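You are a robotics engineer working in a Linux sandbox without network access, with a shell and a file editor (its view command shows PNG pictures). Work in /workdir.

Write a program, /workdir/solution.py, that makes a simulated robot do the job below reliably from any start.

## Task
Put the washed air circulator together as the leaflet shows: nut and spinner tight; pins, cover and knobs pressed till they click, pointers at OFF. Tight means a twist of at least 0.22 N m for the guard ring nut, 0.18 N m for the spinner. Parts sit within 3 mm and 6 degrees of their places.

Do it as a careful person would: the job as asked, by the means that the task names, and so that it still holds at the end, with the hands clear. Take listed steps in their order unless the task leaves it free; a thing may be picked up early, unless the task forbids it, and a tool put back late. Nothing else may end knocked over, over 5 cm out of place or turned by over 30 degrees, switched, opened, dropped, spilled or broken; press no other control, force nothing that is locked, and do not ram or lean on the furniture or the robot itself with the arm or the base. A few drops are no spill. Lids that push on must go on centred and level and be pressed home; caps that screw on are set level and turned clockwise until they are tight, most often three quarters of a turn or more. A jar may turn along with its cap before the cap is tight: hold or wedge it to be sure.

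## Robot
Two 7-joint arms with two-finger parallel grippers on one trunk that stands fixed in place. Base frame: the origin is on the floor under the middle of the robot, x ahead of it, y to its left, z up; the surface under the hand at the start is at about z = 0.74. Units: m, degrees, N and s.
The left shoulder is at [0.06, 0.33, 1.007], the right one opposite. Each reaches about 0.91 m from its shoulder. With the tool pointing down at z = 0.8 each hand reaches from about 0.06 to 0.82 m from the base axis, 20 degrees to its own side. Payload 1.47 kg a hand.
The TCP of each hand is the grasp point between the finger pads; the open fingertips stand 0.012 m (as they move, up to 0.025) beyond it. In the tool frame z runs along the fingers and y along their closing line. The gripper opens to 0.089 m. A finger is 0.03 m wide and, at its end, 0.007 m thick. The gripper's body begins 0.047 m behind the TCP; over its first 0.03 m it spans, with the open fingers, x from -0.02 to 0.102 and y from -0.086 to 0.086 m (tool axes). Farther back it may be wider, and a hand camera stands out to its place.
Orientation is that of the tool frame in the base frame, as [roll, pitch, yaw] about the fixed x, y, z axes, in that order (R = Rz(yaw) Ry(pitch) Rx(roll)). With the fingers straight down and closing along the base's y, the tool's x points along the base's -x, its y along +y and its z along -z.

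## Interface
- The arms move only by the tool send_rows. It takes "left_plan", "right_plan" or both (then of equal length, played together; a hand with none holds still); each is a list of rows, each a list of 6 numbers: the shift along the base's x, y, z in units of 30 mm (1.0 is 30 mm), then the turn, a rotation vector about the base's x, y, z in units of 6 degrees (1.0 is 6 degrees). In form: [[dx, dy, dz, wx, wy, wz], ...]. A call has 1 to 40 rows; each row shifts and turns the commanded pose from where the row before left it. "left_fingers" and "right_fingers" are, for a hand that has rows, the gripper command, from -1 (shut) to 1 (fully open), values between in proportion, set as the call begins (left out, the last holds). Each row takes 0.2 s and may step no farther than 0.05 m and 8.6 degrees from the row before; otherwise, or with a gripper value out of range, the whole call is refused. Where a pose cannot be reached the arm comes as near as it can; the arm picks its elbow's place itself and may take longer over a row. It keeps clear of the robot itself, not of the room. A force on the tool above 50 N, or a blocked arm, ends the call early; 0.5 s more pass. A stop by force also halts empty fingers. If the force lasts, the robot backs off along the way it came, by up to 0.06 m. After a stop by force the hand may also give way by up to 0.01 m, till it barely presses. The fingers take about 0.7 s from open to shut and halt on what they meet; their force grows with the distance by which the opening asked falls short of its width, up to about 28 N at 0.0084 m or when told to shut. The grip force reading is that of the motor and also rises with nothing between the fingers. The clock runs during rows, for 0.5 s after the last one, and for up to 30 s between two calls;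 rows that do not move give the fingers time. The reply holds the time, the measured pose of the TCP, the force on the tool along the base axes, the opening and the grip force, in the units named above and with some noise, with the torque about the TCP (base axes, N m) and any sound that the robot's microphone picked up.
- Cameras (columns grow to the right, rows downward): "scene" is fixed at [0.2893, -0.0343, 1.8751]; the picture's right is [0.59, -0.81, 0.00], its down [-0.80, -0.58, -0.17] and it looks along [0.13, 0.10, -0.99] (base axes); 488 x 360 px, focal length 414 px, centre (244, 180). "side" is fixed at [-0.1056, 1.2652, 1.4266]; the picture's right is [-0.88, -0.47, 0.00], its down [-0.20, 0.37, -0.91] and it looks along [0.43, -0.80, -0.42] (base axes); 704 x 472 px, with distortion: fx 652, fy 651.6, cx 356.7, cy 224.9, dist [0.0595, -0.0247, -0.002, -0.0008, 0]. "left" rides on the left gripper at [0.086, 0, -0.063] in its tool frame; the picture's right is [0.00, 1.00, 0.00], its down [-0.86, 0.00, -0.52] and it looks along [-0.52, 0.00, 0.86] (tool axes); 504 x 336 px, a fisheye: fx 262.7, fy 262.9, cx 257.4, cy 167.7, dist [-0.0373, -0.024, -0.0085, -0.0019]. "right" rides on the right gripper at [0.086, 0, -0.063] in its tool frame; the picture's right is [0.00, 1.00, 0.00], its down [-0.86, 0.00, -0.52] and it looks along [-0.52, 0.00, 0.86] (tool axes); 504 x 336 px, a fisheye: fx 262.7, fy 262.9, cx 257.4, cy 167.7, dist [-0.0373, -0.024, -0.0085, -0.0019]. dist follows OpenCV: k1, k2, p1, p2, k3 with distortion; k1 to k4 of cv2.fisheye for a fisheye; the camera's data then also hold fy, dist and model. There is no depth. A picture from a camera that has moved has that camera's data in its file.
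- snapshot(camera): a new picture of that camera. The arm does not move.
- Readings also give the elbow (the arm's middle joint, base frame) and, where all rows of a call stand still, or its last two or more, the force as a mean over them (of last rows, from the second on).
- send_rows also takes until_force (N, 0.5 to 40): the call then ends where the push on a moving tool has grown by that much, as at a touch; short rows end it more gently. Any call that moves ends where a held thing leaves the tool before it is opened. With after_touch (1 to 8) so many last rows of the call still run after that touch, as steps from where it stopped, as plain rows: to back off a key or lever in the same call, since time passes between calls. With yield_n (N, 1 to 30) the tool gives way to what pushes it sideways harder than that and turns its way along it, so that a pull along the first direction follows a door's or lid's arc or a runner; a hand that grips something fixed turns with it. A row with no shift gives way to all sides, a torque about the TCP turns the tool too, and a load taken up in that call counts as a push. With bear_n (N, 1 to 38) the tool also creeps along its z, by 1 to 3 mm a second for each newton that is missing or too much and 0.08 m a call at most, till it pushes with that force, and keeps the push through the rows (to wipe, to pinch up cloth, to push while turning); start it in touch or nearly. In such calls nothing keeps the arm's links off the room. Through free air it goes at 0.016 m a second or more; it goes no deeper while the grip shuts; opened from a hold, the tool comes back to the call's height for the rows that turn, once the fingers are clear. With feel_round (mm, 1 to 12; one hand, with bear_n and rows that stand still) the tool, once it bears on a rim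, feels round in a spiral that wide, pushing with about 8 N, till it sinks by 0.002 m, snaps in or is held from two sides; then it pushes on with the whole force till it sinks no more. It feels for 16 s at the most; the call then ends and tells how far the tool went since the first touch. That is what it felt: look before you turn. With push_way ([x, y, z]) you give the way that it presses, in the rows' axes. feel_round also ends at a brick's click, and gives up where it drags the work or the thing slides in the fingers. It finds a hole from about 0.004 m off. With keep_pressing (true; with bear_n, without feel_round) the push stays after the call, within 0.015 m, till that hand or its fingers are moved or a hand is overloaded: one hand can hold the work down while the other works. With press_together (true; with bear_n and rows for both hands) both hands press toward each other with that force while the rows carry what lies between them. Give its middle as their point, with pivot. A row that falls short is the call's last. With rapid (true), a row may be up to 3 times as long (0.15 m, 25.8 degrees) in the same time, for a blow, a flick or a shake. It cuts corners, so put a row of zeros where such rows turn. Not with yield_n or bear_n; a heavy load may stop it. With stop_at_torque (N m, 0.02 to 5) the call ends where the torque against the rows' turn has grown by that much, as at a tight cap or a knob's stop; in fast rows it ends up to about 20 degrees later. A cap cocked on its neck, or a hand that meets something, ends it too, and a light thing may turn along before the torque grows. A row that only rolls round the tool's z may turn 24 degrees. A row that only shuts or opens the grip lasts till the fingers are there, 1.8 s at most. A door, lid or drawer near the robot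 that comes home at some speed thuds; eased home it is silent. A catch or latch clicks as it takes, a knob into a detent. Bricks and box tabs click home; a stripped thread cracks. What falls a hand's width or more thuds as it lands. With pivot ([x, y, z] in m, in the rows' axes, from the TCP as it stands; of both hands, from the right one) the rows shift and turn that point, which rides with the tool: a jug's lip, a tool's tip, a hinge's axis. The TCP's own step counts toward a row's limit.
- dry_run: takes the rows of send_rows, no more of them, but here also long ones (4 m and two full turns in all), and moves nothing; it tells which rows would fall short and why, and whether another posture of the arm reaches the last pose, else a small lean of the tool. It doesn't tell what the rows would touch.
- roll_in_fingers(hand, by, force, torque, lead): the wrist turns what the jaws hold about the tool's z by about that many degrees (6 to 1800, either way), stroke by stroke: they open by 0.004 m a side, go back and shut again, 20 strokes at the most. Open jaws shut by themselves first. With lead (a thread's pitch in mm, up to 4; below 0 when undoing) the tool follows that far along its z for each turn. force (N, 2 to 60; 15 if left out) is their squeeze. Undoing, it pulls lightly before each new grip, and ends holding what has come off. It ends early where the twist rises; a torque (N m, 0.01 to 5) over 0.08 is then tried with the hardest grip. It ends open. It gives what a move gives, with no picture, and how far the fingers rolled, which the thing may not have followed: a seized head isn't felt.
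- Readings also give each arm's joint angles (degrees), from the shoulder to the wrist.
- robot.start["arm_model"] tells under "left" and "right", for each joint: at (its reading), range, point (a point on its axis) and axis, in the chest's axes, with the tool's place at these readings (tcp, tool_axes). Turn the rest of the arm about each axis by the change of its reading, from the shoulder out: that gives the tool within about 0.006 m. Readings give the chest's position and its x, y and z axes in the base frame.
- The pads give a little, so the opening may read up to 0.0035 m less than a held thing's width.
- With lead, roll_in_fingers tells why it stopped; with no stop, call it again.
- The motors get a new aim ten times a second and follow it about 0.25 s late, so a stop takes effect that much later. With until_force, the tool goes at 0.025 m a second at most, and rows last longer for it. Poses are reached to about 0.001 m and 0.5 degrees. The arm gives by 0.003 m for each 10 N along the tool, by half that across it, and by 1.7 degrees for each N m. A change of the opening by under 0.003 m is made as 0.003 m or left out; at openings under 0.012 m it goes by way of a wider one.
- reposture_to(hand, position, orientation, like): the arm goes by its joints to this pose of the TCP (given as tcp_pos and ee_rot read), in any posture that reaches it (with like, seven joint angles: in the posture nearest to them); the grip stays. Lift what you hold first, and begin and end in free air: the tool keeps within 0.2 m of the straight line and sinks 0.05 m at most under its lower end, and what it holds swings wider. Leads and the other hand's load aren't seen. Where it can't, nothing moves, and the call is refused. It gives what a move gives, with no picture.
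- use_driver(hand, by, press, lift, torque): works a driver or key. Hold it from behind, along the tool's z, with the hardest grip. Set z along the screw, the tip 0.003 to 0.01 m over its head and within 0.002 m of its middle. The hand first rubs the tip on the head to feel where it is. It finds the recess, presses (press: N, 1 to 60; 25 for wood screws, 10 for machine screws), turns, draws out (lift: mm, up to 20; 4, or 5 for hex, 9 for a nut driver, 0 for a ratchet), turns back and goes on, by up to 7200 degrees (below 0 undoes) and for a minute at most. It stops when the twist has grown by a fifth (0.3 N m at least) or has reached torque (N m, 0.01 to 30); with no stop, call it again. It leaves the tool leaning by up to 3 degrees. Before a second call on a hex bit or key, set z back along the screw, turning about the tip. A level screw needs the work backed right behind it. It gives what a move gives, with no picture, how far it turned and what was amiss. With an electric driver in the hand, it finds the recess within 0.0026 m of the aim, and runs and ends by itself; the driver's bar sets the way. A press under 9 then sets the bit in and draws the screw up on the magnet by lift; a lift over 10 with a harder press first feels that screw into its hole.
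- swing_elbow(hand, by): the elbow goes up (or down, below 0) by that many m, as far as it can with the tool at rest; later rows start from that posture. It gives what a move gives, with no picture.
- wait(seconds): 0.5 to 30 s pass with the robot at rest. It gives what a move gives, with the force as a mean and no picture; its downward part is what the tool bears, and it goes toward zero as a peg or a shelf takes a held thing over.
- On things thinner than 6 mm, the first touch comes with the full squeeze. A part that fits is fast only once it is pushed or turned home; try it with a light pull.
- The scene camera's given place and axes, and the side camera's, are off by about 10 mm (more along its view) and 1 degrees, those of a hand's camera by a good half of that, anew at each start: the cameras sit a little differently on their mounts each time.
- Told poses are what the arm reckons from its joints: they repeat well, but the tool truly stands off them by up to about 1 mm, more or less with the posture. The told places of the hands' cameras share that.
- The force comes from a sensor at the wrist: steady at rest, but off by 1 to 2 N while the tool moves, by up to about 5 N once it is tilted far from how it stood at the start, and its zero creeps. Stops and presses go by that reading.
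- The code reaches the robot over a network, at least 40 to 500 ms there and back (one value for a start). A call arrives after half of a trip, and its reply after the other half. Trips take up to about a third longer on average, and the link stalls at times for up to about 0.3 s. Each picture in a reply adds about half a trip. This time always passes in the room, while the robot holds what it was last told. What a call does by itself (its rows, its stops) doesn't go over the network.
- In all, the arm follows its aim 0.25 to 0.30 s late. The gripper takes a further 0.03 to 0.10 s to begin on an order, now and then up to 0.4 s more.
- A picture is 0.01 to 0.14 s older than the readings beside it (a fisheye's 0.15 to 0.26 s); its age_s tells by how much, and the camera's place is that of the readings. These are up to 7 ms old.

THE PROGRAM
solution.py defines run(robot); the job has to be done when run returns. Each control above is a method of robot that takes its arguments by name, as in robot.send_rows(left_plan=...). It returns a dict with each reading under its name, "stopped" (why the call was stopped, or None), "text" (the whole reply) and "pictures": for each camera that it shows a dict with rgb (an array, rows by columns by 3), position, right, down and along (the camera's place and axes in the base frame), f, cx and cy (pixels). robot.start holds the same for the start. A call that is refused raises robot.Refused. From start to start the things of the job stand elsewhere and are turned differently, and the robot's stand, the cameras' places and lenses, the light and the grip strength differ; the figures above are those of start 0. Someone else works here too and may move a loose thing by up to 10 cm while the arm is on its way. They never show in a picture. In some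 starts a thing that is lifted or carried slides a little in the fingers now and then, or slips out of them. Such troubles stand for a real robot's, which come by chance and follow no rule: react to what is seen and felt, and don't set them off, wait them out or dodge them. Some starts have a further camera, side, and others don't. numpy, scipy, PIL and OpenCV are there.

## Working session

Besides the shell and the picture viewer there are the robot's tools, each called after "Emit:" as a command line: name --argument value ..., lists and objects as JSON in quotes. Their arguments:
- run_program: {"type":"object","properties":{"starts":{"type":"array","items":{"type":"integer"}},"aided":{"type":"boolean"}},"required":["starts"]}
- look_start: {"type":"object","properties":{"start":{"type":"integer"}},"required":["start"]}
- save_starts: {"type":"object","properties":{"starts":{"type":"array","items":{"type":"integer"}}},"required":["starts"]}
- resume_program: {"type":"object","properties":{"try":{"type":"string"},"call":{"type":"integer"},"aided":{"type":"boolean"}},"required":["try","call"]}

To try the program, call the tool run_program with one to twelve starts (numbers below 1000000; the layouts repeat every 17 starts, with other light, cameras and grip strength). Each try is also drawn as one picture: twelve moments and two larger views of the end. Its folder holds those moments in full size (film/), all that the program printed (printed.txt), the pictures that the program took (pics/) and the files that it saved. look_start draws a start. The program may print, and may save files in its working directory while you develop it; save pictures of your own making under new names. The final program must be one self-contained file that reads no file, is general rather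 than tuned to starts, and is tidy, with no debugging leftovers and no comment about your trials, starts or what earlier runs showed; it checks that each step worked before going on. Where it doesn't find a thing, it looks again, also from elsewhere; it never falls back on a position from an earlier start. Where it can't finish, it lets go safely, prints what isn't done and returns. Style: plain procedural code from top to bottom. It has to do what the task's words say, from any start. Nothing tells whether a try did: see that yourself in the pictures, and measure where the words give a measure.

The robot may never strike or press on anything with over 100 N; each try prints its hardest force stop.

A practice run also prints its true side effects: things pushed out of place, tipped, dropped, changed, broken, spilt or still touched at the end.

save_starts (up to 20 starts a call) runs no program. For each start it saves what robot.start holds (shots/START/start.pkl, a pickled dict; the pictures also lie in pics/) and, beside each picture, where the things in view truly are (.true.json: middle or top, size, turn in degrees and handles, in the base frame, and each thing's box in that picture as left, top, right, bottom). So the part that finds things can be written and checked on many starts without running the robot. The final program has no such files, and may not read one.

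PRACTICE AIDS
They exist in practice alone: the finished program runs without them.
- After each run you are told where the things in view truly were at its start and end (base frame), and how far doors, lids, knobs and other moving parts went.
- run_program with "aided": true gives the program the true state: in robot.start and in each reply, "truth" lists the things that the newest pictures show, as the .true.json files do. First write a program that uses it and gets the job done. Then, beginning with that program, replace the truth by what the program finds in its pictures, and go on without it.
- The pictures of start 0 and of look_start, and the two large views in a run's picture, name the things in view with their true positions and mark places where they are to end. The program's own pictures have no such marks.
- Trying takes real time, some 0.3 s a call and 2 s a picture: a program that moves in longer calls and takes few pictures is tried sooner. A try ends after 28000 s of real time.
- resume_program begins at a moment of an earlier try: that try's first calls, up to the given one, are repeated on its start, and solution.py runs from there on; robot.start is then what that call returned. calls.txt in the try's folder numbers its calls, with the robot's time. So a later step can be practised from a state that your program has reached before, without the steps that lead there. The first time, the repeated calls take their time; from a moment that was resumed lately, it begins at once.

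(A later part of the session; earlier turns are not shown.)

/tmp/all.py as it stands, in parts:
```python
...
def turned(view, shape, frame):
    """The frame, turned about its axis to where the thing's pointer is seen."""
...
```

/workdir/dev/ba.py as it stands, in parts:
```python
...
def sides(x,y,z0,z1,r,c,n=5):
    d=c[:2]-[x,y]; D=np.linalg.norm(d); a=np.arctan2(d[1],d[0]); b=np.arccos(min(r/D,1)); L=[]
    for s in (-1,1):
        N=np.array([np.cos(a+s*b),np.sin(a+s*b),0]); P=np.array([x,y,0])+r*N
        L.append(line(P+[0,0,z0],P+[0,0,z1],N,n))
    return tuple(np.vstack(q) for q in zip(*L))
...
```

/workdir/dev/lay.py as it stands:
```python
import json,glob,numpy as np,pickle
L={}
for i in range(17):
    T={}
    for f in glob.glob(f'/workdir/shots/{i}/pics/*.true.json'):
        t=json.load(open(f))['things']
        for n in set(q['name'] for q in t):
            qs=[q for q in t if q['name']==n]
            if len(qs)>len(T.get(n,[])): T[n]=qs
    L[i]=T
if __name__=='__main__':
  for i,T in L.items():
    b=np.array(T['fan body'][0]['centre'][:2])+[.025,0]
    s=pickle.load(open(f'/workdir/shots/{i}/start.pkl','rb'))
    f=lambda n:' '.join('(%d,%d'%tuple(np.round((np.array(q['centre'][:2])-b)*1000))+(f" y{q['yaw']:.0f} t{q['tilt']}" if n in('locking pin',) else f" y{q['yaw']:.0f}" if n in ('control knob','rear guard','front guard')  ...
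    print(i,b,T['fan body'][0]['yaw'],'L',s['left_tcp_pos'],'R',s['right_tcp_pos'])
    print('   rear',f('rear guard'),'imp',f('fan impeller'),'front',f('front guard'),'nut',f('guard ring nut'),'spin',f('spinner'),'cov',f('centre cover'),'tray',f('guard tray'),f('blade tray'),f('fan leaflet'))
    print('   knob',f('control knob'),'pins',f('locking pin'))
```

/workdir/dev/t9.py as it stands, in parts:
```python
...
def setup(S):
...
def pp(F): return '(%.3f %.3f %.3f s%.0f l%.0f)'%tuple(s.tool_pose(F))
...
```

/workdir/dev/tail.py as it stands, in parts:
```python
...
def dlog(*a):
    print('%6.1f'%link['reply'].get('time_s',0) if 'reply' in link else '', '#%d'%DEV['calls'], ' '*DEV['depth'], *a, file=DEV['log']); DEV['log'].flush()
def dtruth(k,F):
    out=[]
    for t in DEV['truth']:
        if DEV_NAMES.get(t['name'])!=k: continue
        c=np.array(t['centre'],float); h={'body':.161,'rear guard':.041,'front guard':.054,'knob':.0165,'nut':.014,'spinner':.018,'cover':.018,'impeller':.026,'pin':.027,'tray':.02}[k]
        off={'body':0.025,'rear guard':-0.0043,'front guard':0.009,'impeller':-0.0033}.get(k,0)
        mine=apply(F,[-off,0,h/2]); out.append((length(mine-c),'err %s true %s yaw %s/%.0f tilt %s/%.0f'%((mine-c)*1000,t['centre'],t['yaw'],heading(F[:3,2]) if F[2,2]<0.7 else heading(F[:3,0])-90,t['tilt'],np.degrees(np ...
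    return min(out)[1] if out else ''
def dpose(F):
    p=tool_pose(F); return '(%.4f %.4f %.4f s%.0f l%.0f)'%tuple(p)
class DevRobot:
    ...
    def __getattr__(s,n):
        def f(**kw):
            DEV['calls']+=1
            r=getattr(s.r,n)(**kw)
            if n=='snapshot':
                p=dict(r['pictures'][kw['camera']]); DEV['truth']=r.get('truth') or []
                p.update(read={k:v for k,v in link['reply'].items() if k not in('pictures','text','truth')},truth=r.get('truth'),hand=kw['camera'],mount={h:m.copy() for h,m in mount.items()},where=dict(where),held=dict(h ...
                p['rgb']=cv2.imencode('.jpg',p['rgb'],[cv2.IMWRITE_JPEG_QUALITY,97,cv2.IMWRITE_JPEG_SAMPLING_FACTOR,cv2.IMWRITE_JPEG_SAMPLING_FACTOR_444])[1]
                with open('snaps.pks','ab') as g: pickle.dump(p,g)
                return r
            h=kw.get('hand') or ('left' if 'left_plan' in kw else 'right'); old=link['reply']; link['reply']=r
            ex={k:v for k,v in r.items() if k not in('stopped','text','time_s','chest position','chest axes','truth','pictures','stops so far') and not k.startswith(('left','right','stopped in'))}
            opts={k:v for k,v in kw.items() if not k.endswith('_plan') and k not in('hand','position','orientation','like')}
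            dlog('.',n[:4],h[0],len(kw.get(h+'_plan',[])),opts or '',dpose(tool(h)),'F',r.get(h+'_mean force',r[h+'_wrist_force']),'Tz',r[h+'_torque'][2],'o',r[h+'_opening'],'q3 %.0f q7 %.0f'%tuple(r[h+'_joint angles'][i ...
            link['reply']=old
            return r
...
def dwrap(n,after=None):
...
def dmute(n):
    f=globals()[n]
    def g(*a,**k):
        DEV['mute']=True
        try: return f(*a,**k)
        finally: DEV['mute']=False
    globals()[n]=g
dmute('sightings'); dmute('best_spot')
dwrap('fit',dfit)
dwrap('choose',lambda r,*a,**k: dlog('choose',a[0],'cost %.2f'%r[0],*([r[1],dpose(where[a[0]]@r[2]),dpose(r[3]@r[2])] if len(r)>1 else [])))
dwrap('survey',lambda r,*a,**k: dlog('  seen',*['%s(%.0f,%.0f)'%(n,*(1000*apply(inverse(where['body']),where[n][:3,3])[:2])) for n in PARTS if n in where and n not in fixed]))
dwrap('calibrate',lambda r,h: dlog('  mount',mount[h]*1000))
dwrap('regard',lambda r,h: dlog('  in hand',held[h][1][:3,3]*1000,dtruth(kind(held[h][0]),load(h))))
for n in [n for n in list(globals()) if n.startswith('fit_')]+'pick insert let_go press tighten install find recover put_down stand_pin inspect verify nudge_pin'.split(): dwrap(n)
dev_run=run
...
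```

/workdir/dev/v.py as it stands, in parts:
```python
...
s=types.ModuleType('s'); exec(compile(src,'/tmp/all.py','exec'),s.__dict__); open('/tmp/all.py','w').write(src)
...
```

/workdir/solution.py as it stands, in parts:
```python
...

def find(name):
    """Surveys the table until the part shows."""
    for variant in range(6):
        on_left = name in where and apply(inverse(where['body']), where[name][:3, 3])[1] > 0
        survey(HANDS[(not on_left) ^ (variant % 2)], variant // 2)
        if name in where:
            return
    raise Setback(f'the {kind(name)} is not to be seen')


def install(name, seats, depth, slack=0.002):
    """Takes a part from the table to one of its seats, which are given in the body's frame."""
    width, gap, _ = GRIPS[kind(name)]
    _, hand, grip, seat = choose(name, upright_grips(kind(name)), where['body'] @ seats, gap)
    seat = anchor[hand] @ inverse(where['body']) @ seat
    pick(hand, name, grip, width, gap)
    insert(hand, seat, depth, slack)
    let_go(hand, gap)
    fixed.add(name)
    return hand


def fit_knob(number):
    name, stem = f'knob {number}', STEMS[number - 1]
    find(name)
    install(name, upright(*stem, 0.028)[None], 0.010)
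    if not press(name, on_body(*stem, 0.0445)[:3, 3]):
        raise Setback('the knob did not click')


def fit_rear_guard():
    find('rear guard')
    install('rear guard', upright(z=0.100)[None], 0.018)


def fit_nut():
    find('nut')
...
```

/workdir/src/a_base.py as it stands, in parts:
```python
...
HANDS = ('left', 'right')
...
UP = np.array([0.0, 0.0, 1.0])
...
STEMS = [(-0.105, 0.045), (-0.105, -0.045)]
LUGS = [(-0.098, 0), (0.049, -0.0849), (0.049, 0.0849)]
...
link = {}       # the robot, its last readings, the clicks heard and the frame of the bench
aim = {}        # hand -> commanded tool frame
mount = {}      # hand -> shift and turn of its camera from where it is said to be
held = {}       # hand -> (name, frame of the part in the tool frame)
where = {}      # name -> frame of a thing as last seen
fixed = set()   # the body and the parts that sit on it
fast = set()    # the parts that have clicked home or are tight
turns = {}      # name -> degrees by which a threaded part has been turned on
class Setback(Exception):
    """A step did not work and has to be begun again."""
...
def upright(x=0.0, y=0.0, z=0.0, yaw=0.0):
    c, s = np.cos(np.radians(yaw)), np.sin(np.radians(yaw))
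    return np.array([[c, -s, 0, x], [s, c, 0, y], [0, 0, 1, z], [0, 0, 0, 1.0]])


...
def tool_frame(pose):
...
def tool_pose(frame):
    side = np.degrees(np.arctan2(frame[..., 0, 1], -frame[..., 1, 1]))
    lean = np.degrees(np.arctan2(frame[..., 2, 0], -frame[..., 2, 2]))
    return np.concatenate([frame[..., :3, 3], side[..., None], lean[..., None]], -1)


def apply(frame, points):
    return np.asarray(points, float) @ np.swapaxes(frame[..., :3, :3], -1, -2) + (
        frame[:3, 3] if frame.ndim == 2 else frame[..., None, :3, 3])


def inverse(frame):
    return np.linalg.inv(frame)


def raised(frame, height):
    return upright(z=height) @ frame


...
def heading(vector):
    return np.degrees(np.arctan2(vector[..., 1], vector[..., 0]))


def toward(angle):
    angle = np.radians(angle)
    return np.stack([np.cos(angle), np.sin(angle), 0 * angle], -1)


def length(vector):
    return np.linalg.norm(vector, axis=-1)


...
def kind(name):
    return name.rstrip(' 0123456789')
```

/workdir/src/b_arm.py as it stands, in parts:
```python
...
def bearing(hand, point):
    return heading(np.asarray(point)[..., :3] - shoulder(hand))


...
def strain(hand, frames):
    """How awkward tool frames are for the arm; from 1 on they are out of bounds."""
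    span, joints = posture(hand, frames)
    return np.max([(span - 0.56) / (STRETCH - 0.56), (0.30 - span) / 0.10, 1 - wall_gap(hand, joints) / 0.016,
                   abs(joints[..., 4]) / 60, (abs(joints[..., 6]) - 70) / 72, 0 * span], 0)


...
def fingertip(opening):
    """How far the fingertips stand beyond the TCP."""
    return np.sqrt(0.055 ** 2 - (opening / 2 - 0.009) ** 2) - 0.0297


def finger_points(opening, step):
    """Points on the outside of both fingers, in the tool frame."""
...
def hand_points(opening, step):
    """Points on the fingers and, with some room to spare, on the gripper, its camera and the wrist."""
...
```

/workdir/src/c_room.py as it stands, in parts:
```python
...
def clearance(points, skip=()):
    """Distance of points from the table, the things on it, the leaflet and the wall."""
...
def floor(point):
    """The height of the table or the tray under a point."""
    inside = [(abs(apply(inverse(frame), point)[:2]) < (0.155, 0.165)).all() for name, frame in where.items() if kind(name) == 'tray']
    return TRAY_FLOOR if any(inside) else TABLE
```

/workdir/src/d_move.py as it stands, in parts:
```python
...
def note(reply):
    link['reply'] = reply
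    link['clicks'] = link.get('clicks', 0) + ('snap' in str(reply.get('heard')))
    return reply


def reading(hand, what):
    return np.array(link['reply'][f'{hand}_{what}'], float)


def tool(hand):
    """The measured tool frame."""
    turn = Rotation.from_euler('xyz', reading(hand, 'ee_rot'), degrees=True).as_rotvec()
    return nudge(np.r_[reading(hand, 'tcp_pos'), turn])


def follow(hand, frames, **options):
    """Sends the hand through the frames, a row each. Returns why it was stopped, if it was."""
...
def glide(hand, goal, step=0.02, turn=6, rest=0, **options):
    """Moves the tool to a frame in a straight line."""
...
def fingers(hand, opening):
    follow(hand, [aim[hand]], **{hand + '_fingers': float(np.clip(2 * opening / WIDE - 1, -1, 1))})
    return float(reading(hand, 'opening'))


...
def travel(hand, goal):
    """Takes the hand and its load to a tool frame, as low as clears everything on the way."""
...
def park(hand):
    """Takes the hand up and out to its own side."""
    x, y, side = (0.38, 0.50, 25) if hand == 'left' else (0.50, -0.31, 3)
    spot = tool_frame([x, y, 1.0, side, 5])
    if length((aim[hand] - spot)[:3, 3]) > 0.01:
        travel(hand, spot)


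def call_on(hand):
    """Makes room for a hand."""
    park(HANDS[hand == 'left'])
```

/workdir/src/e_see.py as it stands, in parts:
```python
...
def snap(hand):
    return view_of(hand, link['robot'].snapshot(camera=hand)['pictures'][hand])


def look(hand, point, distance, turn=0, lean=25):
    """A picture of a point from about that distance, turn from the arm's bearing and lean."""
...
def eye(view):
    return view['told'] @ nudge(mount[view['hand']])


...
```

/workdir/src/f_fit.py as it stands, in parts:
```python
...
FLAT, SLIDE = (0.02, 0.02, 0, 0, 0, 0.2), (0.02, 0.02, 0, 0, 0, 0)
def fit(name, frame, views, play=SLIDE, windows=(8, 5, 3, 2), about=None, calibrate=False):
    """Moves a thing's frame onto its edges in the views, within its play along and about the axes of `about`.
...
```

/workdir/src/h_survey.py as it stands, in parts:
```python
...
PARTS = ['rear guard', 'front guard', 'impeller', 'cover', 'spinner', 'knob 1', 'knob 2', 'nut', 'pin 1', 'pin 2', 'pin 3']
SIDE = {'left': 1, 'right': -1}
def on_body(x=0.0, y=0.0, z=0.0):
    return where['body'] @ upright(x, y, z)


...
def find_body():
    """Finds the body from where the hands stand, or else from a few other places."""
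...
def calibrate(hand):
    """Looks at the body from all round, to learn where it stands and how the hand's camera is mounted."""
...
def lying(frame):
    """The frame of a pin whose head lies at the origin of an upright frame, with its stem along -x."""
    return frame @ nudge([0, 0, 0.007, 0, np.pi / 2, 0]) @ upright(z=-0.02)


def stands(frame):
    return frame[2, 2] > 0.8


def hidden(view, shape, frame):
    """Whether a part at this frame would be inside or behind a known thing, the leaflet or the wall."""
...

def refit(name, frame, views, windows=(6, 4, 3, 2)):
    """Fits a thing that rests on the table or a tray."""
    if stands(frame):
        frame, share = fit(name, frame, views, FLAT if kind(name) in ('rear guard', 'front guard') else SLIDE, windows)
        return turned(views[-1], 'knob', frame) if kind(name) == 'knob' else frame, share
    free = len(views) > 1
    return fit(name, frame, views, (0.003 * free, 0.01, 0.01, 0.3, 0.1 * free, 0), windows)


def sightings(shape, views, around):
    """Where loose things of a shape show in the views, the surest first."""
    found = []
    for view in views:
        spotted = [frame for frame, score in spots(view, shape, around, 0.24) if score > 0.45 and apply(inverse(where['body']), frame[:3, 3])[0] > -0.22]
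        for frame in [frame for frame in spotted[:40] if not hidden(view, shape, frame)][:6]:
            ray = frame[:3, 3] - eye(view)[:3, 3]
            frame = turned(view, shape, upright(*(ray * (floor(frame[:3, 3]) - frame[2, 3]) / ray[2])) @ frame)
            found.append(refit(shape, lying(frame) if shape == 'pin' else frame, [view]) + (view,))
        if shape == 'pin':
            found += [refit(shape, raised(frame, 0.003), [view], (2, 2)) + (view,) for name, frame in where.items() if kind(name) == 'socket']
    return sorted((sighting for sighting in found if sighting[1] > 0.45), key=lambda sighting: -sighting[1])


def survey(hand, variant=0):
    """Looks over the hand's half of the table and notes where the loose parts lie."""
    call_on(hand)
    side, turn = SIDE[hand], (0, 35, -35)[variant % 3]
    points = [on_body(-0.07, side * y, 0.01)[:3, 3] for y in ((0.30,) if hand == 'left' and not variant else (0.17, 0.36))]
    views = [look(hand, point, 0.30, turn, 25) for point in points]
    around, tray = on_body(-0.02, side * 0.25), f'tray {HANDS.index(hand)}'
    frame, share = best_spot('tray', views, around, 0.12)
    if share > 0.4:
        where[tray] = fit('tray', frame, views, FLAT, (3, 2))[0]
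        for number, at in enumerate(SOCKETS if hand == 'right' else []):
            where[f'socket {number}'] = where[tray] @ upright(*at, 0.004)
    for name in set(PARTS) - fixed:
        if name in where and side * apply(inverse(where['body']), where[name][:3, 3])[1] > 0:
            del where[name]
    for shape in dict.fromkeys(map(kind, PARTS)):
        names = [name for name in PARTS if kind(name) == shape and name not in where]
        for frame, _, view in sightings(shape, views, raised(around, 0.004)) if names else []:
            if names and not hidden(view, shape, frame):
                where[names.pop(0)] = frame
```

View /tmp/a.png

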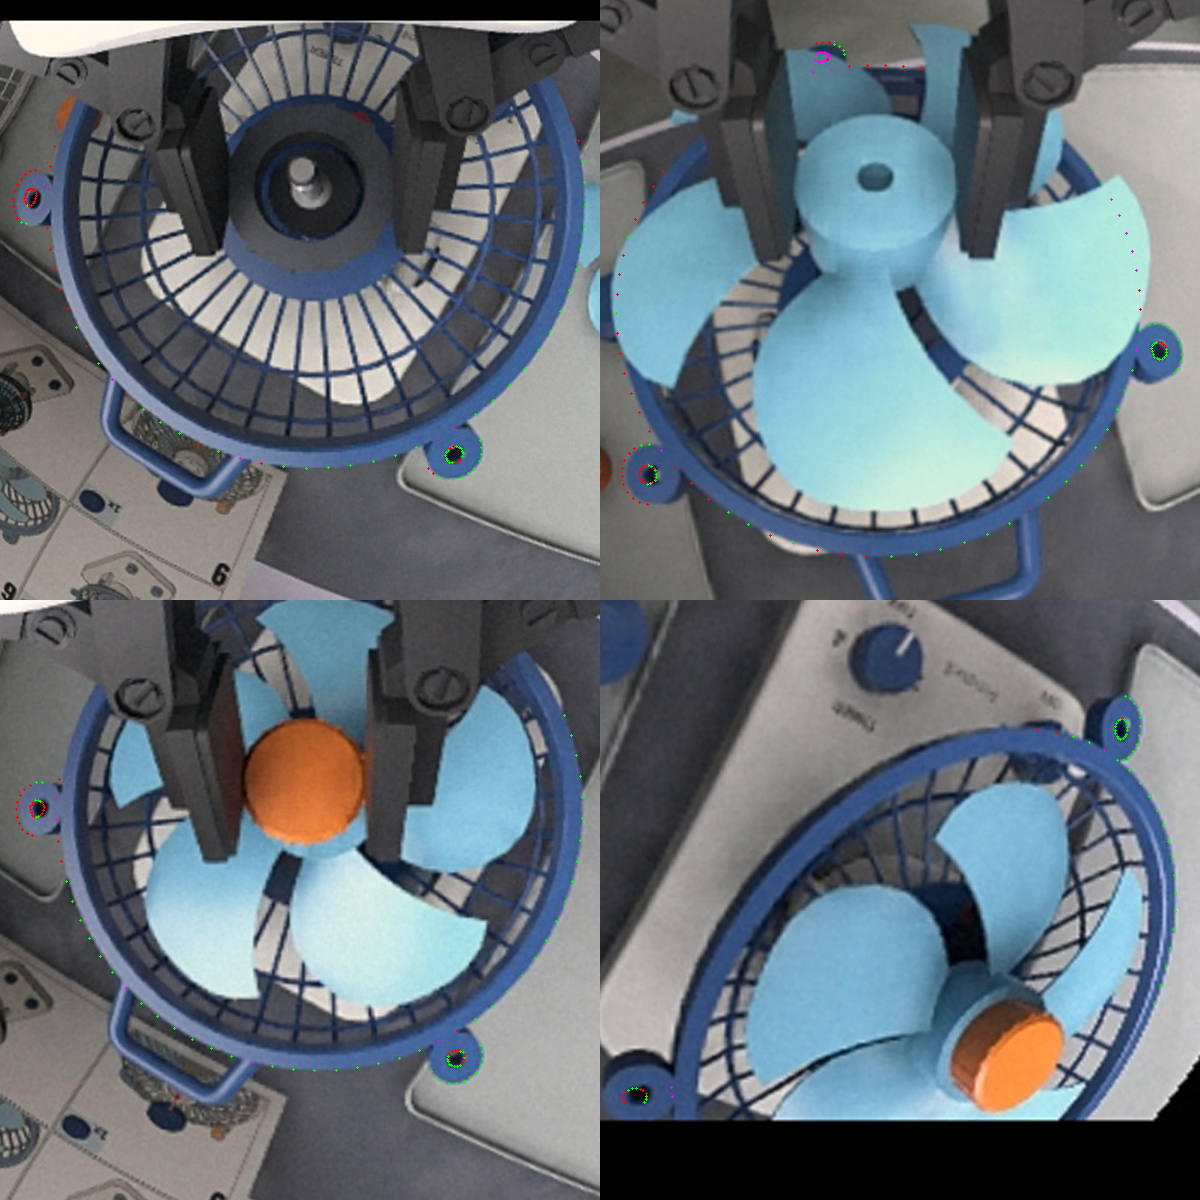

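```bash
cd /workdir && python - <<'E'
def sub(f,a,b):
    t=open(f).read(); assert t.count(a)==1,(f,a,t.count(a)); open(f,'w').write(t.replace(a,b))
t=open('src/h_survey.py').read()
i,j=t.index('def refit('),t.index('def sightings(')
t=t[:i]+'''def refit(name, frame, views, windows=(6, 4, 3, 2)):
    """Fits a thing that rests on the table or a tray."""
    if stands(frame):
        return fit(name, frame, views, FLAT if kind(name) in ('rear guard', 'front guard', 'tray') else SLIDE, windows)
    free = len(views) > 1
    return fit(name, frame, views, (0.003 * free, 0.01, 0.01, 0.3, 0.1 * free, 0), windows)


def read_pointer(frame, view):
    """A knob's frame from its white pointer, and the share of the pointer's edges that agree."""
    return fit('pointer', turned(view, 'knob', frame), [view], (0.004, 0.004, 0, 0, 0, 0.3), (5, 3, 2, 2))


'''+t[j:]
sub2='''        for frame, _, view in sightings(shape, views, raised(around, 0.004)) if names else []:
            if names and not hidden(view, shape, frame):
                where[names.pop(0)] = frame
'''
assert sub2 in t
t=t.rstrip('\n')+'''


def find(name):
    """Surveys the table until the part shows."""
    first = name not in where or apply(inverse(where['body']), where[name][:3, 3])[1] < 0
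    for variant in range(6):
        survey(HANDS[(first + variant) % 2], variant // 2)
        if name in where:
            return
    raise Setback(f'the {kind(name)} is not to be seen')


def two_views(hand, height):
    """Pictures of the assembly from two sides."""
    call_on(hand)
    point = on_body(-0.01, 0, height)[:3, 3]
    way = np.sign(reading(hand, 'joint angles')[6]) * -SIDE[hand] or 1
    return [look(hand, point, 0.22, way * turn, 45) for turn in (45, -45)]


def locate(hand):
    """Learns anew where the assembly stands, as this arm and its camera reckon it."""
    name = next(name for name in ('front guard', 'rear guard', 'body') if name in fixed)
    views, old = two_views(hand, 0.06 if name == 'body' else 0.13), where[name]
    fits = (fit(name.replace('rear guard', 'rim'), old @ upright(yaw=yaw), views, (0.02, 0.02, 0.002, 0, 0, 0.2), (12, 8, 5, 3, 2))
            for yaw in (0, -6, 6, -12, -18, -24))
    frame = next((frame for frame, share in fits if share > 0.55), None)
    if frame is None:
        raise Setback(f'the {name} is not where it was')
    change = raised(frame, (old - frame)[2, 3]) @ inverse(old)
    for part in fixed:
        where[part] = change @ where[part]


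'''
open('src/h_survey.py','w').write(t)
E
cat > src/i_handle.py <<'E'
# ---------------------------------------------------------------- choosing how to take a part

# A part's width in the jaws, their gap on the way down, and how high over its foot their tips end.
GRIPS = {'knob': (0.0268, 0.040, 0.005), 'nut': (0.049, 0.062, 0.002), 'spinner': (0.029, 0.042, 0.004),
         'impeller': (0.038, 0.050, 0.0165), 'cover': (0.042, 0.055, 0.0085), 'pin': (0.014, 0.022, 0.017),
         'rear guard': (0.0075, 0.022, 0.032), 'front guard': (0.0412, 0.056, 0.044)}


def tips_at(point, side, lean, width, offset):
    """The tool frame with the lowest edge of the fingertips at the point's height, and their `offset` along x over it."""
    frame = tool_frame([0, 0, 0, side, lean])
    tips = apply(frame, [(x, 0, fingertip(width)) for x in (offset, -0.015, 0.015)])
    return upright(*(point - np.r_[tips[0, :2], tips[1:, 2].min()])) @ frame


def upright_grips(shape):
    """Tool frames, in a standing part's frame, that take it from above."""
    width, _, low = GRIPS[shape]
    if shape == 'rear guard':
        return np.array([tips_at(0.086 * toward(at) + low * UP, at + turn, 0, width, 0)
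                         for at in (135, 120, 150, 105, 225, 240, 210, 255) for turn in (-90, 90)])
    ways = [(low, lean, max(-lean / 2000, -0.012)) for lean in (0, 8, 16, 24, 32, 40)]
    if shape == 'pin':
        ways = [(low - 0.001, lean, -0.012) for lean in (0, 8, 16, 24, 32, 40)] + [(low - lean / 2200, lean, 0.011) for lean in (0, 8, 16)]
    return np.array([tips_at(height * UP, side, lean, width, offset) for side in range(0, 360, 15) for height, lean, offset in ways])


def crowding(frames, width, gap, skip, step=0.005):
    """How closely the hand comes to things as it shuts in each tool frame; from 1 on it is too close."""
    points = np.vstack([hand_points(gap, step), finger_points(width, step)])
    return np.maximum(0.005 - clearance(apply(frames, points), skip).min(-1), 0) / 0.005


def burden(*costs):
    return sum(np.where(cost > 1, 5 * cost, cost ** 2) for cost in costs)


def choose(name, grips, seats, hands=HANDS):
    """The cost, hand, grip and seat that are easiest both where the part lies and where it goes."""
    best, (width, gap, _) = (40, None, None, None), GRIPS[kind(name)]
    crowded = crowding(where[name] @ grips, width, gap, [name])
    leans = abs(tool_pose(where[name] @ grips)[:, 4])
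    for hand in hands:
        costs = burden(strain(hand, where[name] @ grips), crowded) + leans / 60
        for number in np.argsort(costs, kind='stable'):
            if costs[number] >= best[0]:
                break
            ends = costs[number] + burden(strain(hand, seats @ grips[number]))
            hopeful = np.argsort(ends, kind='stable')[:8]
            if ends[hopeful[0]] < best[0]:
                totals = ends[hopeful] + burden(crowding(seats[hopeful] @ grips[number], width, gap, [name]))
                if totals.min() < best[0]:
                    best = totals.min(), hand, grips[number], seats[hopeful[totals.argmin()]]
    return best


def all_round(seat):
    return np.array([seat @ upright(yaw=yaw) for yaw in range(0, 360, 15)])


# ---------------------------------------------------------------- working by touch

STIFFNESS = 2500


def settle(hand, frame):
    """Brings the tool to a frame in free air and takes the force there as its zero."""
    aim[hand] = tool(hand)
    if glide(hand, frame, step=0.01, turn=4, rest=2):
        raise Setback(f'the {hand} hand was stopped')
    link['idle'] = reading(hand, 'wrist_force')


def push(hand):
    return reading(hand, 'wrist_force') - link['idle']


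def bear_down(hand, goal, limit=3.5, step=0.002):
    """Steps the tool down to a frame, giving way sideways, until it bears with the limit or something clicks.

    Returns how far above the frame it is.
    """
    clicks = link['clicks']
    for _ in range(60):
        off, force = (tool(hand) - goal)[:3, 3], push(hand)
        if off[2] < 0.0004 or force[2] > limit or link['clicks'] > clicks:
            break
        touching = length(force) > 1.5
        sideways = force[:2] / STIFFNESS if touching else -0.6 * off[:2]
        down = min(step, (limit + 2.5 - force[2]) / STIFFNESS if touching else off[2])
        if follow(hand, [upright(*sideways, -down) @ aim[hand]] * 2):
            raise Setback(f'the {hand} hand was stopped: {link["reply"]["stopped"]}')
    return (tool(hand) - goal)[2, 3]


def lift(hand, height):
    if glide(hand, raised(aim[hand], height), step=0.006):
        raise Setback(f'the {hand} hand was stopped as it rose: {link["reply"]["stopped"]}')


def load(hand):
    """The frame of the part in the hand."""
    return tool(hand) @ held[hand][1]


def regard(hand, resting=False):
    """Looks how the part sits in the fingers: where it rests it can only have been shifted, later it can slide down."""
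    name, frame, view = held[hand][0], load(hand), snap(hand)
    about = frame @ upright(yaw=heading((inverse(frame) @ tool(hand))[:3, 1]) - 90)
    about[:3, 3] = apply(tool(hand), 0.02 * UP)
    play = (0.004, 0.002, 0, 0, 0, 0) if resting else (0, 0, 0.01, 0, 0, 0)
    if 'guard' in name:
        play = (0.004, 0.002, 0.004, 0.03, 0.03, 0.05)
    shape = kind(name).replace('knob', 'pointer')
    if shape == 'pointer' and resting:
        frame, share = read_pointer(frame, view)
    else:
        frame, share = max((fit(shape, raised(frame, -slide), [view], play, (7, 4, 3, 2), about) for slide in (0, 0.004, 0.008)[:1 if resting else 3]),
                           key=lambda found: found[1])
    if share < 0.3:
        raise Setback(f'the {kind(name)} does not sit right in the fingers')
    held[hand] = name, inverse(tool(hand)) @ frame


def grasp(hand, name, frame, width, slack=0.003, step=0.004):
    """Lets the open fingers down round a part, to a tool frame, and shuts them."""
    settle(hand, raised(frame, 0.022))
    if bear_down(hand, frame, 3, step) > slack:
        raise Setback(f'the fingers met something beside the {kind(name)}')
    if not min(width, GRIPS[kind(name)][0]) - 0.0035 < fingers(hand, 0) < width + 0.003:
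        raise Setback(f'the fingers did not close on the {kind(name)}')
    held[hand] = name, inverse(tool(hand)) @ where[name]


def hover(hand, name, grip, gap):
    """Brings the open hand over a part and looks whether that is still there."""
    call_on(hand)
    fingers(hand, gap)
    travel(hand, raised(where[name] @ grip, 0.045))
    view = snap(hand)
    frame, share = refit(name, where[name], [view], (10, 6, 4, 3, 2))
    if kind(name) == 'knob':
        frame, share = read_pointer(frame if share > 0.45 else where[name], view)
    if share < 0.35 or length((frame - where[name])[:3, 3]) > 0.008:
        raise Setback(f'the {kind(name)} is not where it was')
    where[name] = frame


def pick(hand, name, grip):
    width, gap, _ = GRIPS[kind(name)]
    hover(hand, name, grip, gap)
    grasp(hand, name, where[name] @ grip, width)
    regard(hand, resting=True)
    lift(hand, 0.03)


# Where to try next when a part does not find its hole.
PROBES = [radius * toward(angle) for radius, count in ((0.0012, 6), (0.0024, 12)) for angle in np.arange(count) * 360 / count + radius * 25000]


def insert(hand, seat, depth, slack=0.002):
    """Lets the held part down onto a seat that it enters by `depth`, trying round about if it catches."""
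    name = held[hand][0]
    travel(hand, raised(seat, depth + 0.012) @ inverse(held[hand][1]))
    regard(hand)
    goal = raised(seat, -0.002) @ inverse(held[hand][1])
    settle(hand, raised(goal, depth + 0.006))
    proud = bear_down(hand, goal) - 0.002
    if proud > slack:
        regard(hand)
        goal = raised(seat, -0.002) @ inverse(held[hand][1])
        proud = (tool(hand) - goal)[2, 3] - 0.002
    for probe in PROBES:
        if proud <= slack:
            return
        above = upright(*probe[:2], proud + 0.003) @ goal
        if follow(hand, [raised(aim[hand], (above - aim[hand])[2, 3])] * 2 + [above] * 2):
            break
        proud = bear_down(hand, upright(*probe) @ goal, step=0.003) - 0.002
    if proud > slack:
        raise Setback(f'the {kind(name)} did not go into its place')


def let_go(hand, room_to_open=0.008):
    """Takes the load off the part, opens the fingers a little and draws them up."""
    name = held[hand][0]
    follow(hand, [raised(aim[hand], max(push(hand)[2], 0) / STIFFNESS)] * 2)
    where[name] = load(hand)
    del held[hand]
    fingers(hand, reading(hand, 'opening') + room_to_open)
    lift(hand, 0.03)


def press(name, point):
    """Presses straight down on a point with the shut fingertips until the part clicks."""
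    ways = [(0, 0), (0, 0.011), (0, -0.011)] + [(lean, -0.0145) for lean in (8, 16, 24, 32, 40)]
    options = np.array([tips_at(point, side, lean, 0, offset) for lean, offset in ways for side in range(0, 360, 15)])
    crowded = burden(crowding(options, 0, 0, [name])) + abs(tool_pose(options)[:, 4]) / 40
    costs = np.array([burden(strain(hand, options)) + crowded for hand in HANDS])
    hand, frame = HANDS[costs.min(1).argmin()], options[costs.min(0).argmin()]
    call_on(hand)
    fingers(hand, 0)
    travel(hand, raised(frame, 0.02))
    settle(hand, raised(frame, 0.008))
    start, clicks = aim[hand], link['clicks']
    bear_down(hand, raised(frame, -0.01), 44, 0.003)
    glide(hand, raised(start, 0.015), step=0.008)
    if link['clicks'] == clicks:
        raise Setback(f'the {kind(name)} did not click')
    fast.add(name)


def about_axis(point, turn, pitch):
    return upright(*point, turn) @ upright(*-point) @ upright(z=pitch * turn / 360)


def tighten(name, pitch, low, torque):
    """Turns a part clockwise on the shaft, stroke by stroke, until it resists with well over that torque."""
    hand, (width, gap, _) = 'left', GRIPS[name]
    locate(hand)
    point = on_body(z=low)[:3, 3]
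    for lean, swing in ((0, 132), (5, 70), (8, 60), (12, 50), (16, 45), (22, 40)):
        start = tips_at(point, bearing(hand, point) + swing, lean, width, -0.0005 * lean)
        angles = np.linspace(0, 2 * swing, int(swing / (6 if lean == 0 else 4)) + 2)
        stroke = np.array([about_axis(point, -angle, pitch) @ start for angle in angles])
        if strain(hand, stroke).max() < 0.95:
            break
    fingers(hand, gap)
    travel(hand, raised(start, 0.03))
    settle(hand, raised(start, 0.02))
    if bear_down(hand, start, 4, 0.004) > 0.002:
        raise Setback(f'the fingers met something beside the {name}')
    while turns.setdefault(name, 0) < 4000:
        idle, twists = reading(hand, 'torque')[2], [0]
        if abs(fingers(hand, 0) - width) > 0.003:
            raise Setback(f'the fingers did not close on the {name}')
        if follow(hand, stroke[1:], stop_at_torque=0.12):
            while len(twists) < 20 and name not in fast and (len(twists) < 3 or max(twists[-2:]) > 0.08):
                follow(hand, [about_axis(point, -1.5, pitch) @ aim[hand]] * 2)
                twists.append(reading(hand, 'torque')[2] - idle)
                if twists[-1] > 1.85 * torque or sum(twist > 1.35 * torque for twist in twists) > 3:
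                    fast.add(name)
        fingers(hand, gap)
        aim[hand] = tool(hand)
        done = np.argmin(length((stroke - aim[hand])[:, :3, 0]))
        turns[name] += angles[done]
        if name in fast:
            return lift(hand, 0.03)
        follow(hand, [*stroke[done::-1], start])
    raise Setback(f'the {name} does not get tight')


E
cat > src/j_pins.py <<'E'
# ---------------------------------------------------------------- the pins

PINS = [name for name in PARTS if kind(name) == 'pin']
HEAD = 0.020 * UP


def sockets():
    return [frame for name, frame in where.items() if kind(name) == 'socket']


def study_pins(hand, name):
    """Looks closely at a pin, and at the sockets and other pins that lie near it."""
    call_on(hand)
    point = apply(where[name], HEAD)
    views = [look(hand, point, 0.17, turn, lean) for turn, lean in ((40, 48), (-40, 48), (0, 22))]
    for other in [other for other in where if kind(other) == 'socket' and length(where[other][:3, 3] - point) < 0.1]:
        frame, share = fit('socket', where[other], views, SLIDE, (5, 3, 2))
        if share > 0.5:
            where[other] = frame
    for other in [pin for pin in set(PINS) - fixed if pin in where and length(apply(where[pin], HEAD) - point) < 0.07]:
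        head = apply(where[other], HEAD)
        guesses = [lying(upright(*head[:2], floor(head), yaw)) for yaw in range(0, 360, 30)]
        guesses += [raised(frame, 0.003) for frame in sockets() if length((frame[:3, 3] - head)[:2]) < 0.02]
        frame, share = max((refit('pin', guess, views, (8, 5, 3, 2)) for guess in guesses), key=lambda found: found[1])
        if share > 0.4:
            where[other] = frame
        elif other == name:
            del where[name]
            raise Setback('the pin is not where it was')


def level(frame):
    """The frame of a lying pin without its tilt and roll."""
    head = apply(frame, HEAD)
    return lying(upright(*head[:2], head[2] - 0.007, heading(frame[:3, 2])))


def slanted_grips():
    """Tool frames, in a lying pin's frame, that take its head from so far behind that it can be turned upright."""
    grips = [tips_at(np.array([0.002, 0, 0.0015]), 180, lean, 0.014, -0.015) for lean in (57, 62, 52)]
    return inverse(lying(np.eye(4))) @ np.array(grips)


def any_grip(name, hands, dice):
    """The hand, tool frame, width and depth that get round a lying pin best, whichever way it then sits in the fingers."""
    ring = toward(np.arange(0, 360, 30.0))
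    skin = apply(where[name], np.vstack([(0.007 if z > 0.012 else 0.00275) * ring + z * UP for z in np.arange(0.00025, 0.027, 0.00325)]))
    head, way = apply(where[name], HEAD), heading(where[name][:3, 2])
    options = []
    for _ in range(1200):
        turn = dice.choice([dice.uniform(0, 360), 90 * dice.integers(4)])
        lean, deep = dice.choice([0, dice.uniform(0, 45)]), dice.choice([0.0055, 0.003, -0.0015], p=[0.5, 0.3, 0.2])
        frame = tips_at(head - deep * UP, way + turn, lean, 0.02, dice.uniform(-0.018, 0.014 - lean / 2000))
        points, middle, tip = apply(inverse(frame), skin), apply(inverse(frame), head + max(0.002 - deep, 0) * UP), fingertip(0.02)
        cover = min(0.015 - abs(middle[0]), tip - middle[2])
        if cover > 0.0012:
            across = points[(abs(points[:, 0]) < 0.0165) & (points[:, 2] < tip + 0.003), 1]
            width = max(np.ptp(across), 0.014)
            frame = frame @ upright(y=(across.max() + across.min()) / 2, z=tip - fingertip(width))
            weakness = 0.4 * abs(np.sin(np.radians(2 * turn))) + 0.1 * abs(np.sin(np.radians(turn))) + 0.3 * (deep < 0) - 60 * min(cover, 0.005)
            options.append((weakness + lean / 200 + burden(crowding(frame, width, width + 0.004, [name], 0.003)), frame, width, deep))
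    frames = np.array([option[1] for option in options])
    costs = np.array([0.5 * burden(strain(hand, frames)) + [option[0] for option in options] for hand in hands])
    return (hands[costs.min(1).argmin()],) + options[costs.min(0).argmin()][1:]


def lay_out(name, dice):
    """Takes a lying pin from wherever it is and lays it in the open, with its stem pointing away from the right arm."""
    near_right = strain('right', tool_frame([*apply(where[name], HEAD)[:2], 0.78, bearing('right', where[name][:3, 3]), 20])) < 0.9
    hand = 'right' if near_right else 'left'
    _, frame, width, deep = any_grip(name, [hand], dice)
    grip, slanted = inverse(level(where[name])) @ frame, slanted_grips()[0]
    points = [apply(where['tray 1'], (x, y, 0.004)) for x in (-0.03, 0.02, 0.07) for y in (-0.07, 0, 0.07)]
    turns_off = np.array([0, 15, -15, 30, -30, 60, -60, 90, -90, 135, -135, 180])
    spots = np.array([lying(upright(*point, bearing('right', point) + 180 + turn)) for point in points for turn in turns_off])
    costs = 3 * burden(strain(hand, spots @ grip), crowding(spots @ grip, width, width + 0.02, [name]))
    costs += np.minimum(burden(strain('right', spots @ slanted), crowding(spots @ slanted, 0.014, 0.04, [name])), 8)
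    spot = spots[np.argmin(costs + np.tile(abs(turns_off), len(points)) / 30)]
    call_on(hand)
    fingers(hand, width + 0.004)
    travel(hand, raised(frame, 0.04))
    grasp(hand, name, frame, width, deep + 0.0028, 0.002)
    lift(hand, 0.03)
    travel(hand, raised(spot @ grip, 0.025))
    settle(hand, raised(spot @ grip, 0.012))
    bear_down(hand, raised(spot @ grip, -0.004), 2)
    let_go(hand)
    where[name] = spot


def stand_up(name, dice):
    """Stands a lying pin in a free socket."""
    taken = [frame[:3, 3] for pin, frame in where.items() if pin in PINS and stands(frame)]
    free = [frame for frame in sockets() if all(length(frame[:3, 3] - point) > 0.015 for point in taken)]
    seats = np.vstack([all_round(raised(frame, 0.010)) for frame in free])
    for _ in range(3):
        measured, where[name] = where[name], level(where[name])
        cost, hand, grip, seat = choose(name, slanted_grips(), seats, ['right'])
        if cost < 3.2 and abs(measured[2, 2]) < 0.08:
            pick(hand, name, grip)
            insert(hand, seat, 0.006, 0.0025)
            let_go(hand)
            where[name] = raised(seat, -0.007)
            return
        where[name] = measured
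        lay_out(name, dice)
        study_pins('right', name)
    raise Setback('the pin does not come to lie in the open')


def next_pin():
    """Looks for the loose pins and names the handiest: one that stands, else the one with most room round it."""
    find(next(pin for pin in PINS if pin not in fixed))
    loose = [pin for pin in PINS if pin in where and pin not in fixed]
    ring = 0.02 * toward(np.arange(0, 360, 30.0))
    name = max(loose, key=lambda pin: stands(where[pin]) + np.minimum(clearance(apply(where[pin], HEAD) + ring, [pin]), 0.01).mean())
    first = next(pin for pin in PINS if pin not in fixed)
    where[first], where[name] = where[name], where[first]
    return first


E
cat > src/k_job.py <<'E'
# ---------------------------------------------------------------- the job

def install(name, seats, depth, slack=0.002):
    """Takes a part from where it was last seen to one of its seats, which are given in the body's frame."""
    _, hand, grip, seat = choose(name, upright_grips(kind(name)), where['body'] @ seats)
    if not hand:
        raise Setback(f'there is no way to take the {kind(name)}')
    seat = inverse(where['body']) @ seat
    locate(hand)
    pick(hand, name, grip)
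    insert(hand, where['body'] @ seat, depth, slack)
    let_go(hand)
    where[name] = where['body'] @ seat
    fixed.add(name)
    return hand


def fit_knob(number):
    name, stem = f'knob {number}', STEMS[number - 1]
    if name not in fixed:
        find(name)
        hand = install(name, upright(*stem, 0.028)[None], 0.010)
        read_pointer(where[name], look(hand, apply(where[name], 0.017 * UP), 0.16, 0, 40))
    press(name, on_body(*stem, 0.0445)[:3, 3])


def fit_rear_guard():
    find('rear guard')
    hand = install('rear guard', upright(z=0.100)[None], 0.018)
    where['rear guard'] = fit('rear guard', where['rear guard'], two_views(hand, 0.12), FLAT)[0]


def fit_nut():
    if 'nut' not in fixed:
        find('nut')
        install('nut', all_round(upright(z=0.110)), 0.008)
    tighten('nut', 0.0013, 0.109, 0.22)
    where['nut'] = on_body(z=0.103)


def fit_impeller():
    find('impeller')
    install('impeller', all_round(upright(z=0.124)), 0.037)


def fit_spinner():
    if 'spinner' not in fixed:
        find('spinner')
        install('spinner', all_round(upright(z=0.157)), 0.004, 0.0015)
    tighten('spinner', 0.0012, 0.155, 0.18)
    where['spinner'] = on_body(z=0.150)


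def fit_front_guard():
    find('front guard')
    hand = install('front guard', (inverse(where['body']) @ raised(where['rear guard'], 0.036))[None], 0.005)
    where['front guard'] = fit('front guard', where['front guard'], two_views(hand, 0.14), FLAT)[0]


def fit_pin(number, dice):
    name = next_pin()
    study_pins('right', name)
    if not stands(where[name]):
        stand_up(name, dice)
        study_pins('right', name)
    seat = inverse(where['body']) @ where['front guard'] @ upright(*LUGS[number - 1], 0.001)
    install(name, all_round(seat), 0.008)


def fit_cover():
    if 'cover' not in fixed:
        find('cover')
        install('cover', all_round(inverse(where['body']) @ raised(where['front guard'], 0.048)), 0.006, 0.004)
    press('cover', apply(where['cover'], 0.018 * UP))


def run(robot):
    link['robot'] = robot
    note(robot.start)
    fixed.add('body')
    dice = np.random.default_rng(0)
    for hand in HANDS:
        aim[hand], mount[hand] = tool(hand), np.zeros(6)
    find_body()
    for hand in HANDS:
        calibrate(hand)
        survey(hand)
    fit_knob(1)
    fit_knob(2)
    fit_rear_guard()
    fit_nut()
    fit_impeller()
    fit_spinner()
    fit_front_guard()
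    for number in (1, 2, 3):
        fit_pin(number, dice)
    for pin in PINS:
        press(pin, apply(where[pin], 0.025 * UP))
    fit_cover()
    for hand in HANDS:
        park(hand)
E
sed -i "s/fixed=set(fixed),anchor=dict(anchor))/fixed=set(fixed),bench=link.get('bench'),fast=set(fast),turns=dict(turns))/; s/'pick insert let_go press tighten install find recover put_down stand_pin inspect verify nudge_pin'/'pick insert let_go press tighten install find recover put_back stand_up lay_out study_pins locate grasp examine'/" dev/tail.py
python - <<'E'
f='/workdir/dev/tail.py'; t=open(f).read()
t=t.replace("""def dtruth(k,F):
    out=[]""","""def dtruth(k,F):
    out=[]; k={'pointer':'knob','rim':'rear guard'}.get(k,k)""")
t=t.replace("*([r[1],dpose(where[a[0]]@r[2]),dpose(r[3]@r[2])] if len(r)>1 else [])","*([r[1],dpose(where[a[0]]@r[2]),dpose(r[3]@r[2])] if r[1] else [])")
t=t.replace("dmute('sightings'); dmute('best_spot')","dmute('sightings'); dmute('best_spot'); dmute('study_pins')\ndwrap('study_pins',lambda r,h,n: [dlog('  ',p,dtruth('pin',where[p])) for p in PINS if p in where and p not in fixed])\ndwrap('any_grip',lambda r,*a: dlog('  grip',r[0],dpose(r[1]),r[2:],'crowd',crowding(r[1],r[2],r[2]+0.004,[a[0]],0.003)))")
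t=t.replace("dwrap('regard',lambda r,h:","dwrap('regard',lambda r,h,**k:").replace(" lay_out study_pins "," lay_out ")
open(f,'w').write(t)
E
cd dev; cat > t19.py <<'E'
from t9 import *
for S in map(int,sys.argv[1:]):
    setup(S); print('layout',S); B=s.where['body']
    for n,z in (('rear guard',.1),('nut',.103),('impeller',.124),('spinner',.15),('front guard',.136)): s.where[n]=B@s.upright(z=z)
    for i in (1,2): s.where[f'knob {i}']=B@s.upright(*s.STEMS[i-1],0.026)
    P={n:s.where.pop(n) for n in s.PINS}
    for so in range(3):
      for l in range(3):
        s.where['pin 1']=s.raised(s.where[f'socket {so}'],0.003); t=time.time()
        c,h,g,seat=s.choose('pin 1',s.upright_grips('pin'),s.all_round(s.where['front guard']@s.upright(*s.LUGS[l],0.001)))
        if not h: print('  NONE'); continue
        A,Bq=s.where['pin 1']@g,seat@g
        if so!=1: print('  socket',so,'lug',l,'%.2f'%c,h.ljust(5),pp(A),pp(Bq),'strain %.2f %.2f'%(s.strain(h,A),s.strain(h,Bq)),'crowd',s.crowding(np.array([A,Bq]),0.014,0.022,['pin 1']),'%.1fs'%(time.time()-t))
    seats=np.vstack([s.all_round(s.raised(f,0.010)) for f in s.sockets()])
    for x in (-0.03,0.02,0.07):
      for y in (-0.07,0,0.07):
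        p=s.apply(s.where['tray 1'],(x,y,0.004)); s.where['pin 1']=s.lying(s.upright(*p,s.bearing('right',p)+180))
        c,h,g,seat=s.choose('pin 1',s.slanted_grips(),seats,['right'])
        A,Bq=s.where['pin 1']@g,seat@g
        if y==0: print('  stage',x,y,'%.2f'%c,pp(A),pp(Bq),'strain %.2f %.2f'%(s.strain(h,A),s.strain(h,Bq)),'crowd',s.crowding(np.array([A,Bq]),0.014,0.022,['pin 1']))
E
python t19.py 0 3 14 6
```

```text
layout 0
  socket 0 lug 0 0.04 left  (0.310 -0.159 0.789 s-30 l0) (0.361 0.137 0.919 s15 l0) strain 0.00 0.00 crowd [0.2 0. ] 0.4s
  socket 0 lug 1 0.16 left  (0.317 -0.177 0.788 s-105 l0) (0.522 0.044 0.918 s-75 l0) strain 0.00 0.01 crowd [0.4 0. ] 0.5s
  socket 0 lug 2 0.16 left  (0.317 -0.177 0.788 s-105 l0) (0.527 0.233 0.918 s45 l0) strain 0.00 0.00 crowd [0.4 0. ] 0.4s
  socket 2 lug 0 0.04 left  (0.317 -0.244 0.789 s-75 l0) (0.361 0.137 0.919 s15 l0) strain 0.00 0.00 crowd [0.2 0. ] 0.4s
  socket 2 lug 1 0.17 left  (0.312 -0.263 0.788 s-135 l0) (0.522 0.044 0.918 s-75 l0) strain 0.12 0.01 crowd [0.4 0. ] 0.6s
  socket 2 lug 2 0.17 left  (0.312 -0.263 0.788 s-135 l0) (0.527 0.233 0.918 s45 l0) strain 0.12 0.00 crowd [0.4 0. ] 0.5s
  stage -0.03 0 1.59 (0.395 -0.153 0.771 s28 l62) (0.339 -0.250 0.791 s15 l-28) strain 0.75 0.01 crowd [0. 0.]
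  stage 0.02 0 1.26 (0.444 -0.152 0.771 s25 l62) (0.339 -0.250 0.791 s15 l-28) strain 0.47 0.01 crowd [0. 0.]
  stage 0.07 0 1.00 (0.496 -0.151 0.772 s22 l57) (0.340 -0.250 0.789 s15 l-33) strain 0.23 0.01 crowd [0. 0.]
layout 3
  socket 0 lug 0 0.46 left  (0.556 -0.150 0.787 s-45 l8) (0.605 0.149 0.917 s-15 l8) strain 0.27 0.00 crowd [0.51 0.  ] 0.5s
  socket 0 lug 1 0.89 left  (0.564 -0.158 0.792 s-45 l32) (0.764 0.062 0.922 s-45 l32) strain 0.04 0.39 crowd [0.4  0.22] 0.7s
  socket 0 lug 2 0.82 left  (0.566 -0.160 0.792 s-45 l24) (0.766 0.230 0.922 s45 l24) strain 0.04 0.50 crowd [0.4  0.01] 0.9s
  socket 2 lug 0 0.93 right (0.549 -0.255 0.785 s15 l16) (0.604 0.136 0.915 s30 l16) strain 0.11 0.39 crowd [0.66 0.25] 0.6s
  socket 2 lug 1 0.92 left  (0.564 -0.248 0.792 s-45 l32) (0.764 0.062 0.922 s-45 l32) strain 0.17 0.39 crowd [0.4  0.22] 0.5s
  socket 2 lug 2 1.10 left  (0.564 -0.248 0.792 s-45 l32) (0.764 0.228 0.922 s45 l32) strain 0.17 0.57 crowd [0.4  0.22] 0.6s
  stage -0.03 0 1.02 (0.642 -0.145 0.772 s18 l57) (0.584 -0.260 0.789 s-30 l-33) strain 0.00 0.27 crowd [0. 0.]
  stage 0.02 0 1.02 (0.692 -0.144 0.772 s16 l57) (0.584 -0.260 0.789 s-30 l-33) strain 0.00 0.27 crowd [0. 0.]
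  stage 0.07 0 1.02 (0.742 -0.144 0.772 s15 l57) (0.584 -0.260 0.789 s-30 l-33) strain 0.00 0.27 crowd [0. 0.]
layout 14
  socket 0 lug 0 0.66 right (0.556 -0.219 0.787 s15 l8) (0.608 0.086 0.917 s15 l8) strain 0.01 0.51 crowd [0.51 0.  ] 0.6s
  socket 0 lug 1 0.99 left  (0.568 -0.213 0.792 s-45 l32) (0.767 0.007 0.922 s-45 l32) strain 0.08 0.49 crowd [0.4  0.22] 0.5s
  socket 0 lug 2 1.07 left  (0.568 -0.213 0.792 s-45 l32) (0.767 0.173 0.922 s45 l32) strain 0.08 0.57 crowd [0.4  0.22] 0.6s
  socket 2 lug 0 0.66 right (0.556 -0.305 0.787 s0 l8) (0.608 0.086 0.917 s15 l8) strain 0.00 0.51 crowd [0.51 0.  ] 0.9s
  socket 2 lug 1 1.53 left  (0.565 -0.300 0.792 s-45 l40) (0.765 0.011 0.922 s-60 l40) strain 0.49 0.67 crowd [0.4 0.1] 0.6s
  socket 2 lug 2 1.66 left  (0.568 -0.303 0.792 s-45 l32) (0.767 0.173 0.922 s45 l32) strain 0.77 0.57 crowd [0.4  0.22] 0.6s
  stage -0.03 0 1.02 (0.645 -0.198 0.772 s13 l57) (0.588 -0.270 0.789 s-30 l-33) strain 0.00 0.26 crowd [0. 0.]
  stage 0.02 0 1.02 (0.695 -0.198 0.772 s12 l57) (0.588 -0.270 0.789 s-30 l-33) strain 0.00 0.26 crowd [0. 0.]
  stage 0.07 0 1.02 (0.745 -0.198 0.772 s11 l57) (0.588 -0.270 0.789 s-30 l-33) strain 0.00 0.26 crowd [0. 0.]
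layout 6
  socket 0 lug 0 0.06 left  (0.499 -0.142 0.789 s-46 l0) (0.551 0.157 0.919 s-16 l0) strain 0.12 0.00 crowd [0.2 0. ] 0.4s
  socket 0 lug 1 0.52 left  (0.510 -0.153 0.791 s-46 l16) (0.711 0.064 0.921 s-46 l16) strain 0.02 0.31 crowd [0.4 0. ] 0.7s
  socket 0 lug 2 0.41 left  (0.512 -0.156 0.790 s-46 l8) (0.716 0.242 0.920 s44 l8) strain 0.01 0.34 crowd [0.4 0. ] 0.8s
  socket 2 lug 0 0.65 right (0.491 -0.243 0.787 s14 l8) (0.548 0.151 0.917 s14 l8) strain 0.01 0.51 crowd [0.51 0.  ] 0.6s
  socket 2 lug 1 0.64 left  (0.506 -0.240 0.792 s-46 l24) (0.708 0.066 0.922 s-46 l24) strain 0.11 0.26 crowd [0.4  0.01] 0.5s
  socket 2 lug 2 0.62 left  (0.508 -0.243 0.791 s-46 l16) (0.714 0.240 0.921 s44 l16) strain 0.35 0.26 crowd [0.4 0. ] 0.4s
  stage -0.03 0 0.94 (0.585 -0.136 0.773 s20 l52) (0.527 -0.240 0.787 s-1 l-38) strain 0.00 0.09 crowd [0.   0.26]
  stage 0.02 0 0.94 (0.635 -0.136 0.773 s19 l52) (0.527 -0.240 0.787 s-1 l-38) strain 0.00 0.09 crowd [0.   0.26]
  stage 0.07 0 0.94 (0.685 -0.137 0.773 s17 l52) (0.527 -0.240 0.787 s-1 l-38) strain 0.00 0.09 crowd [0.   0.26]
```

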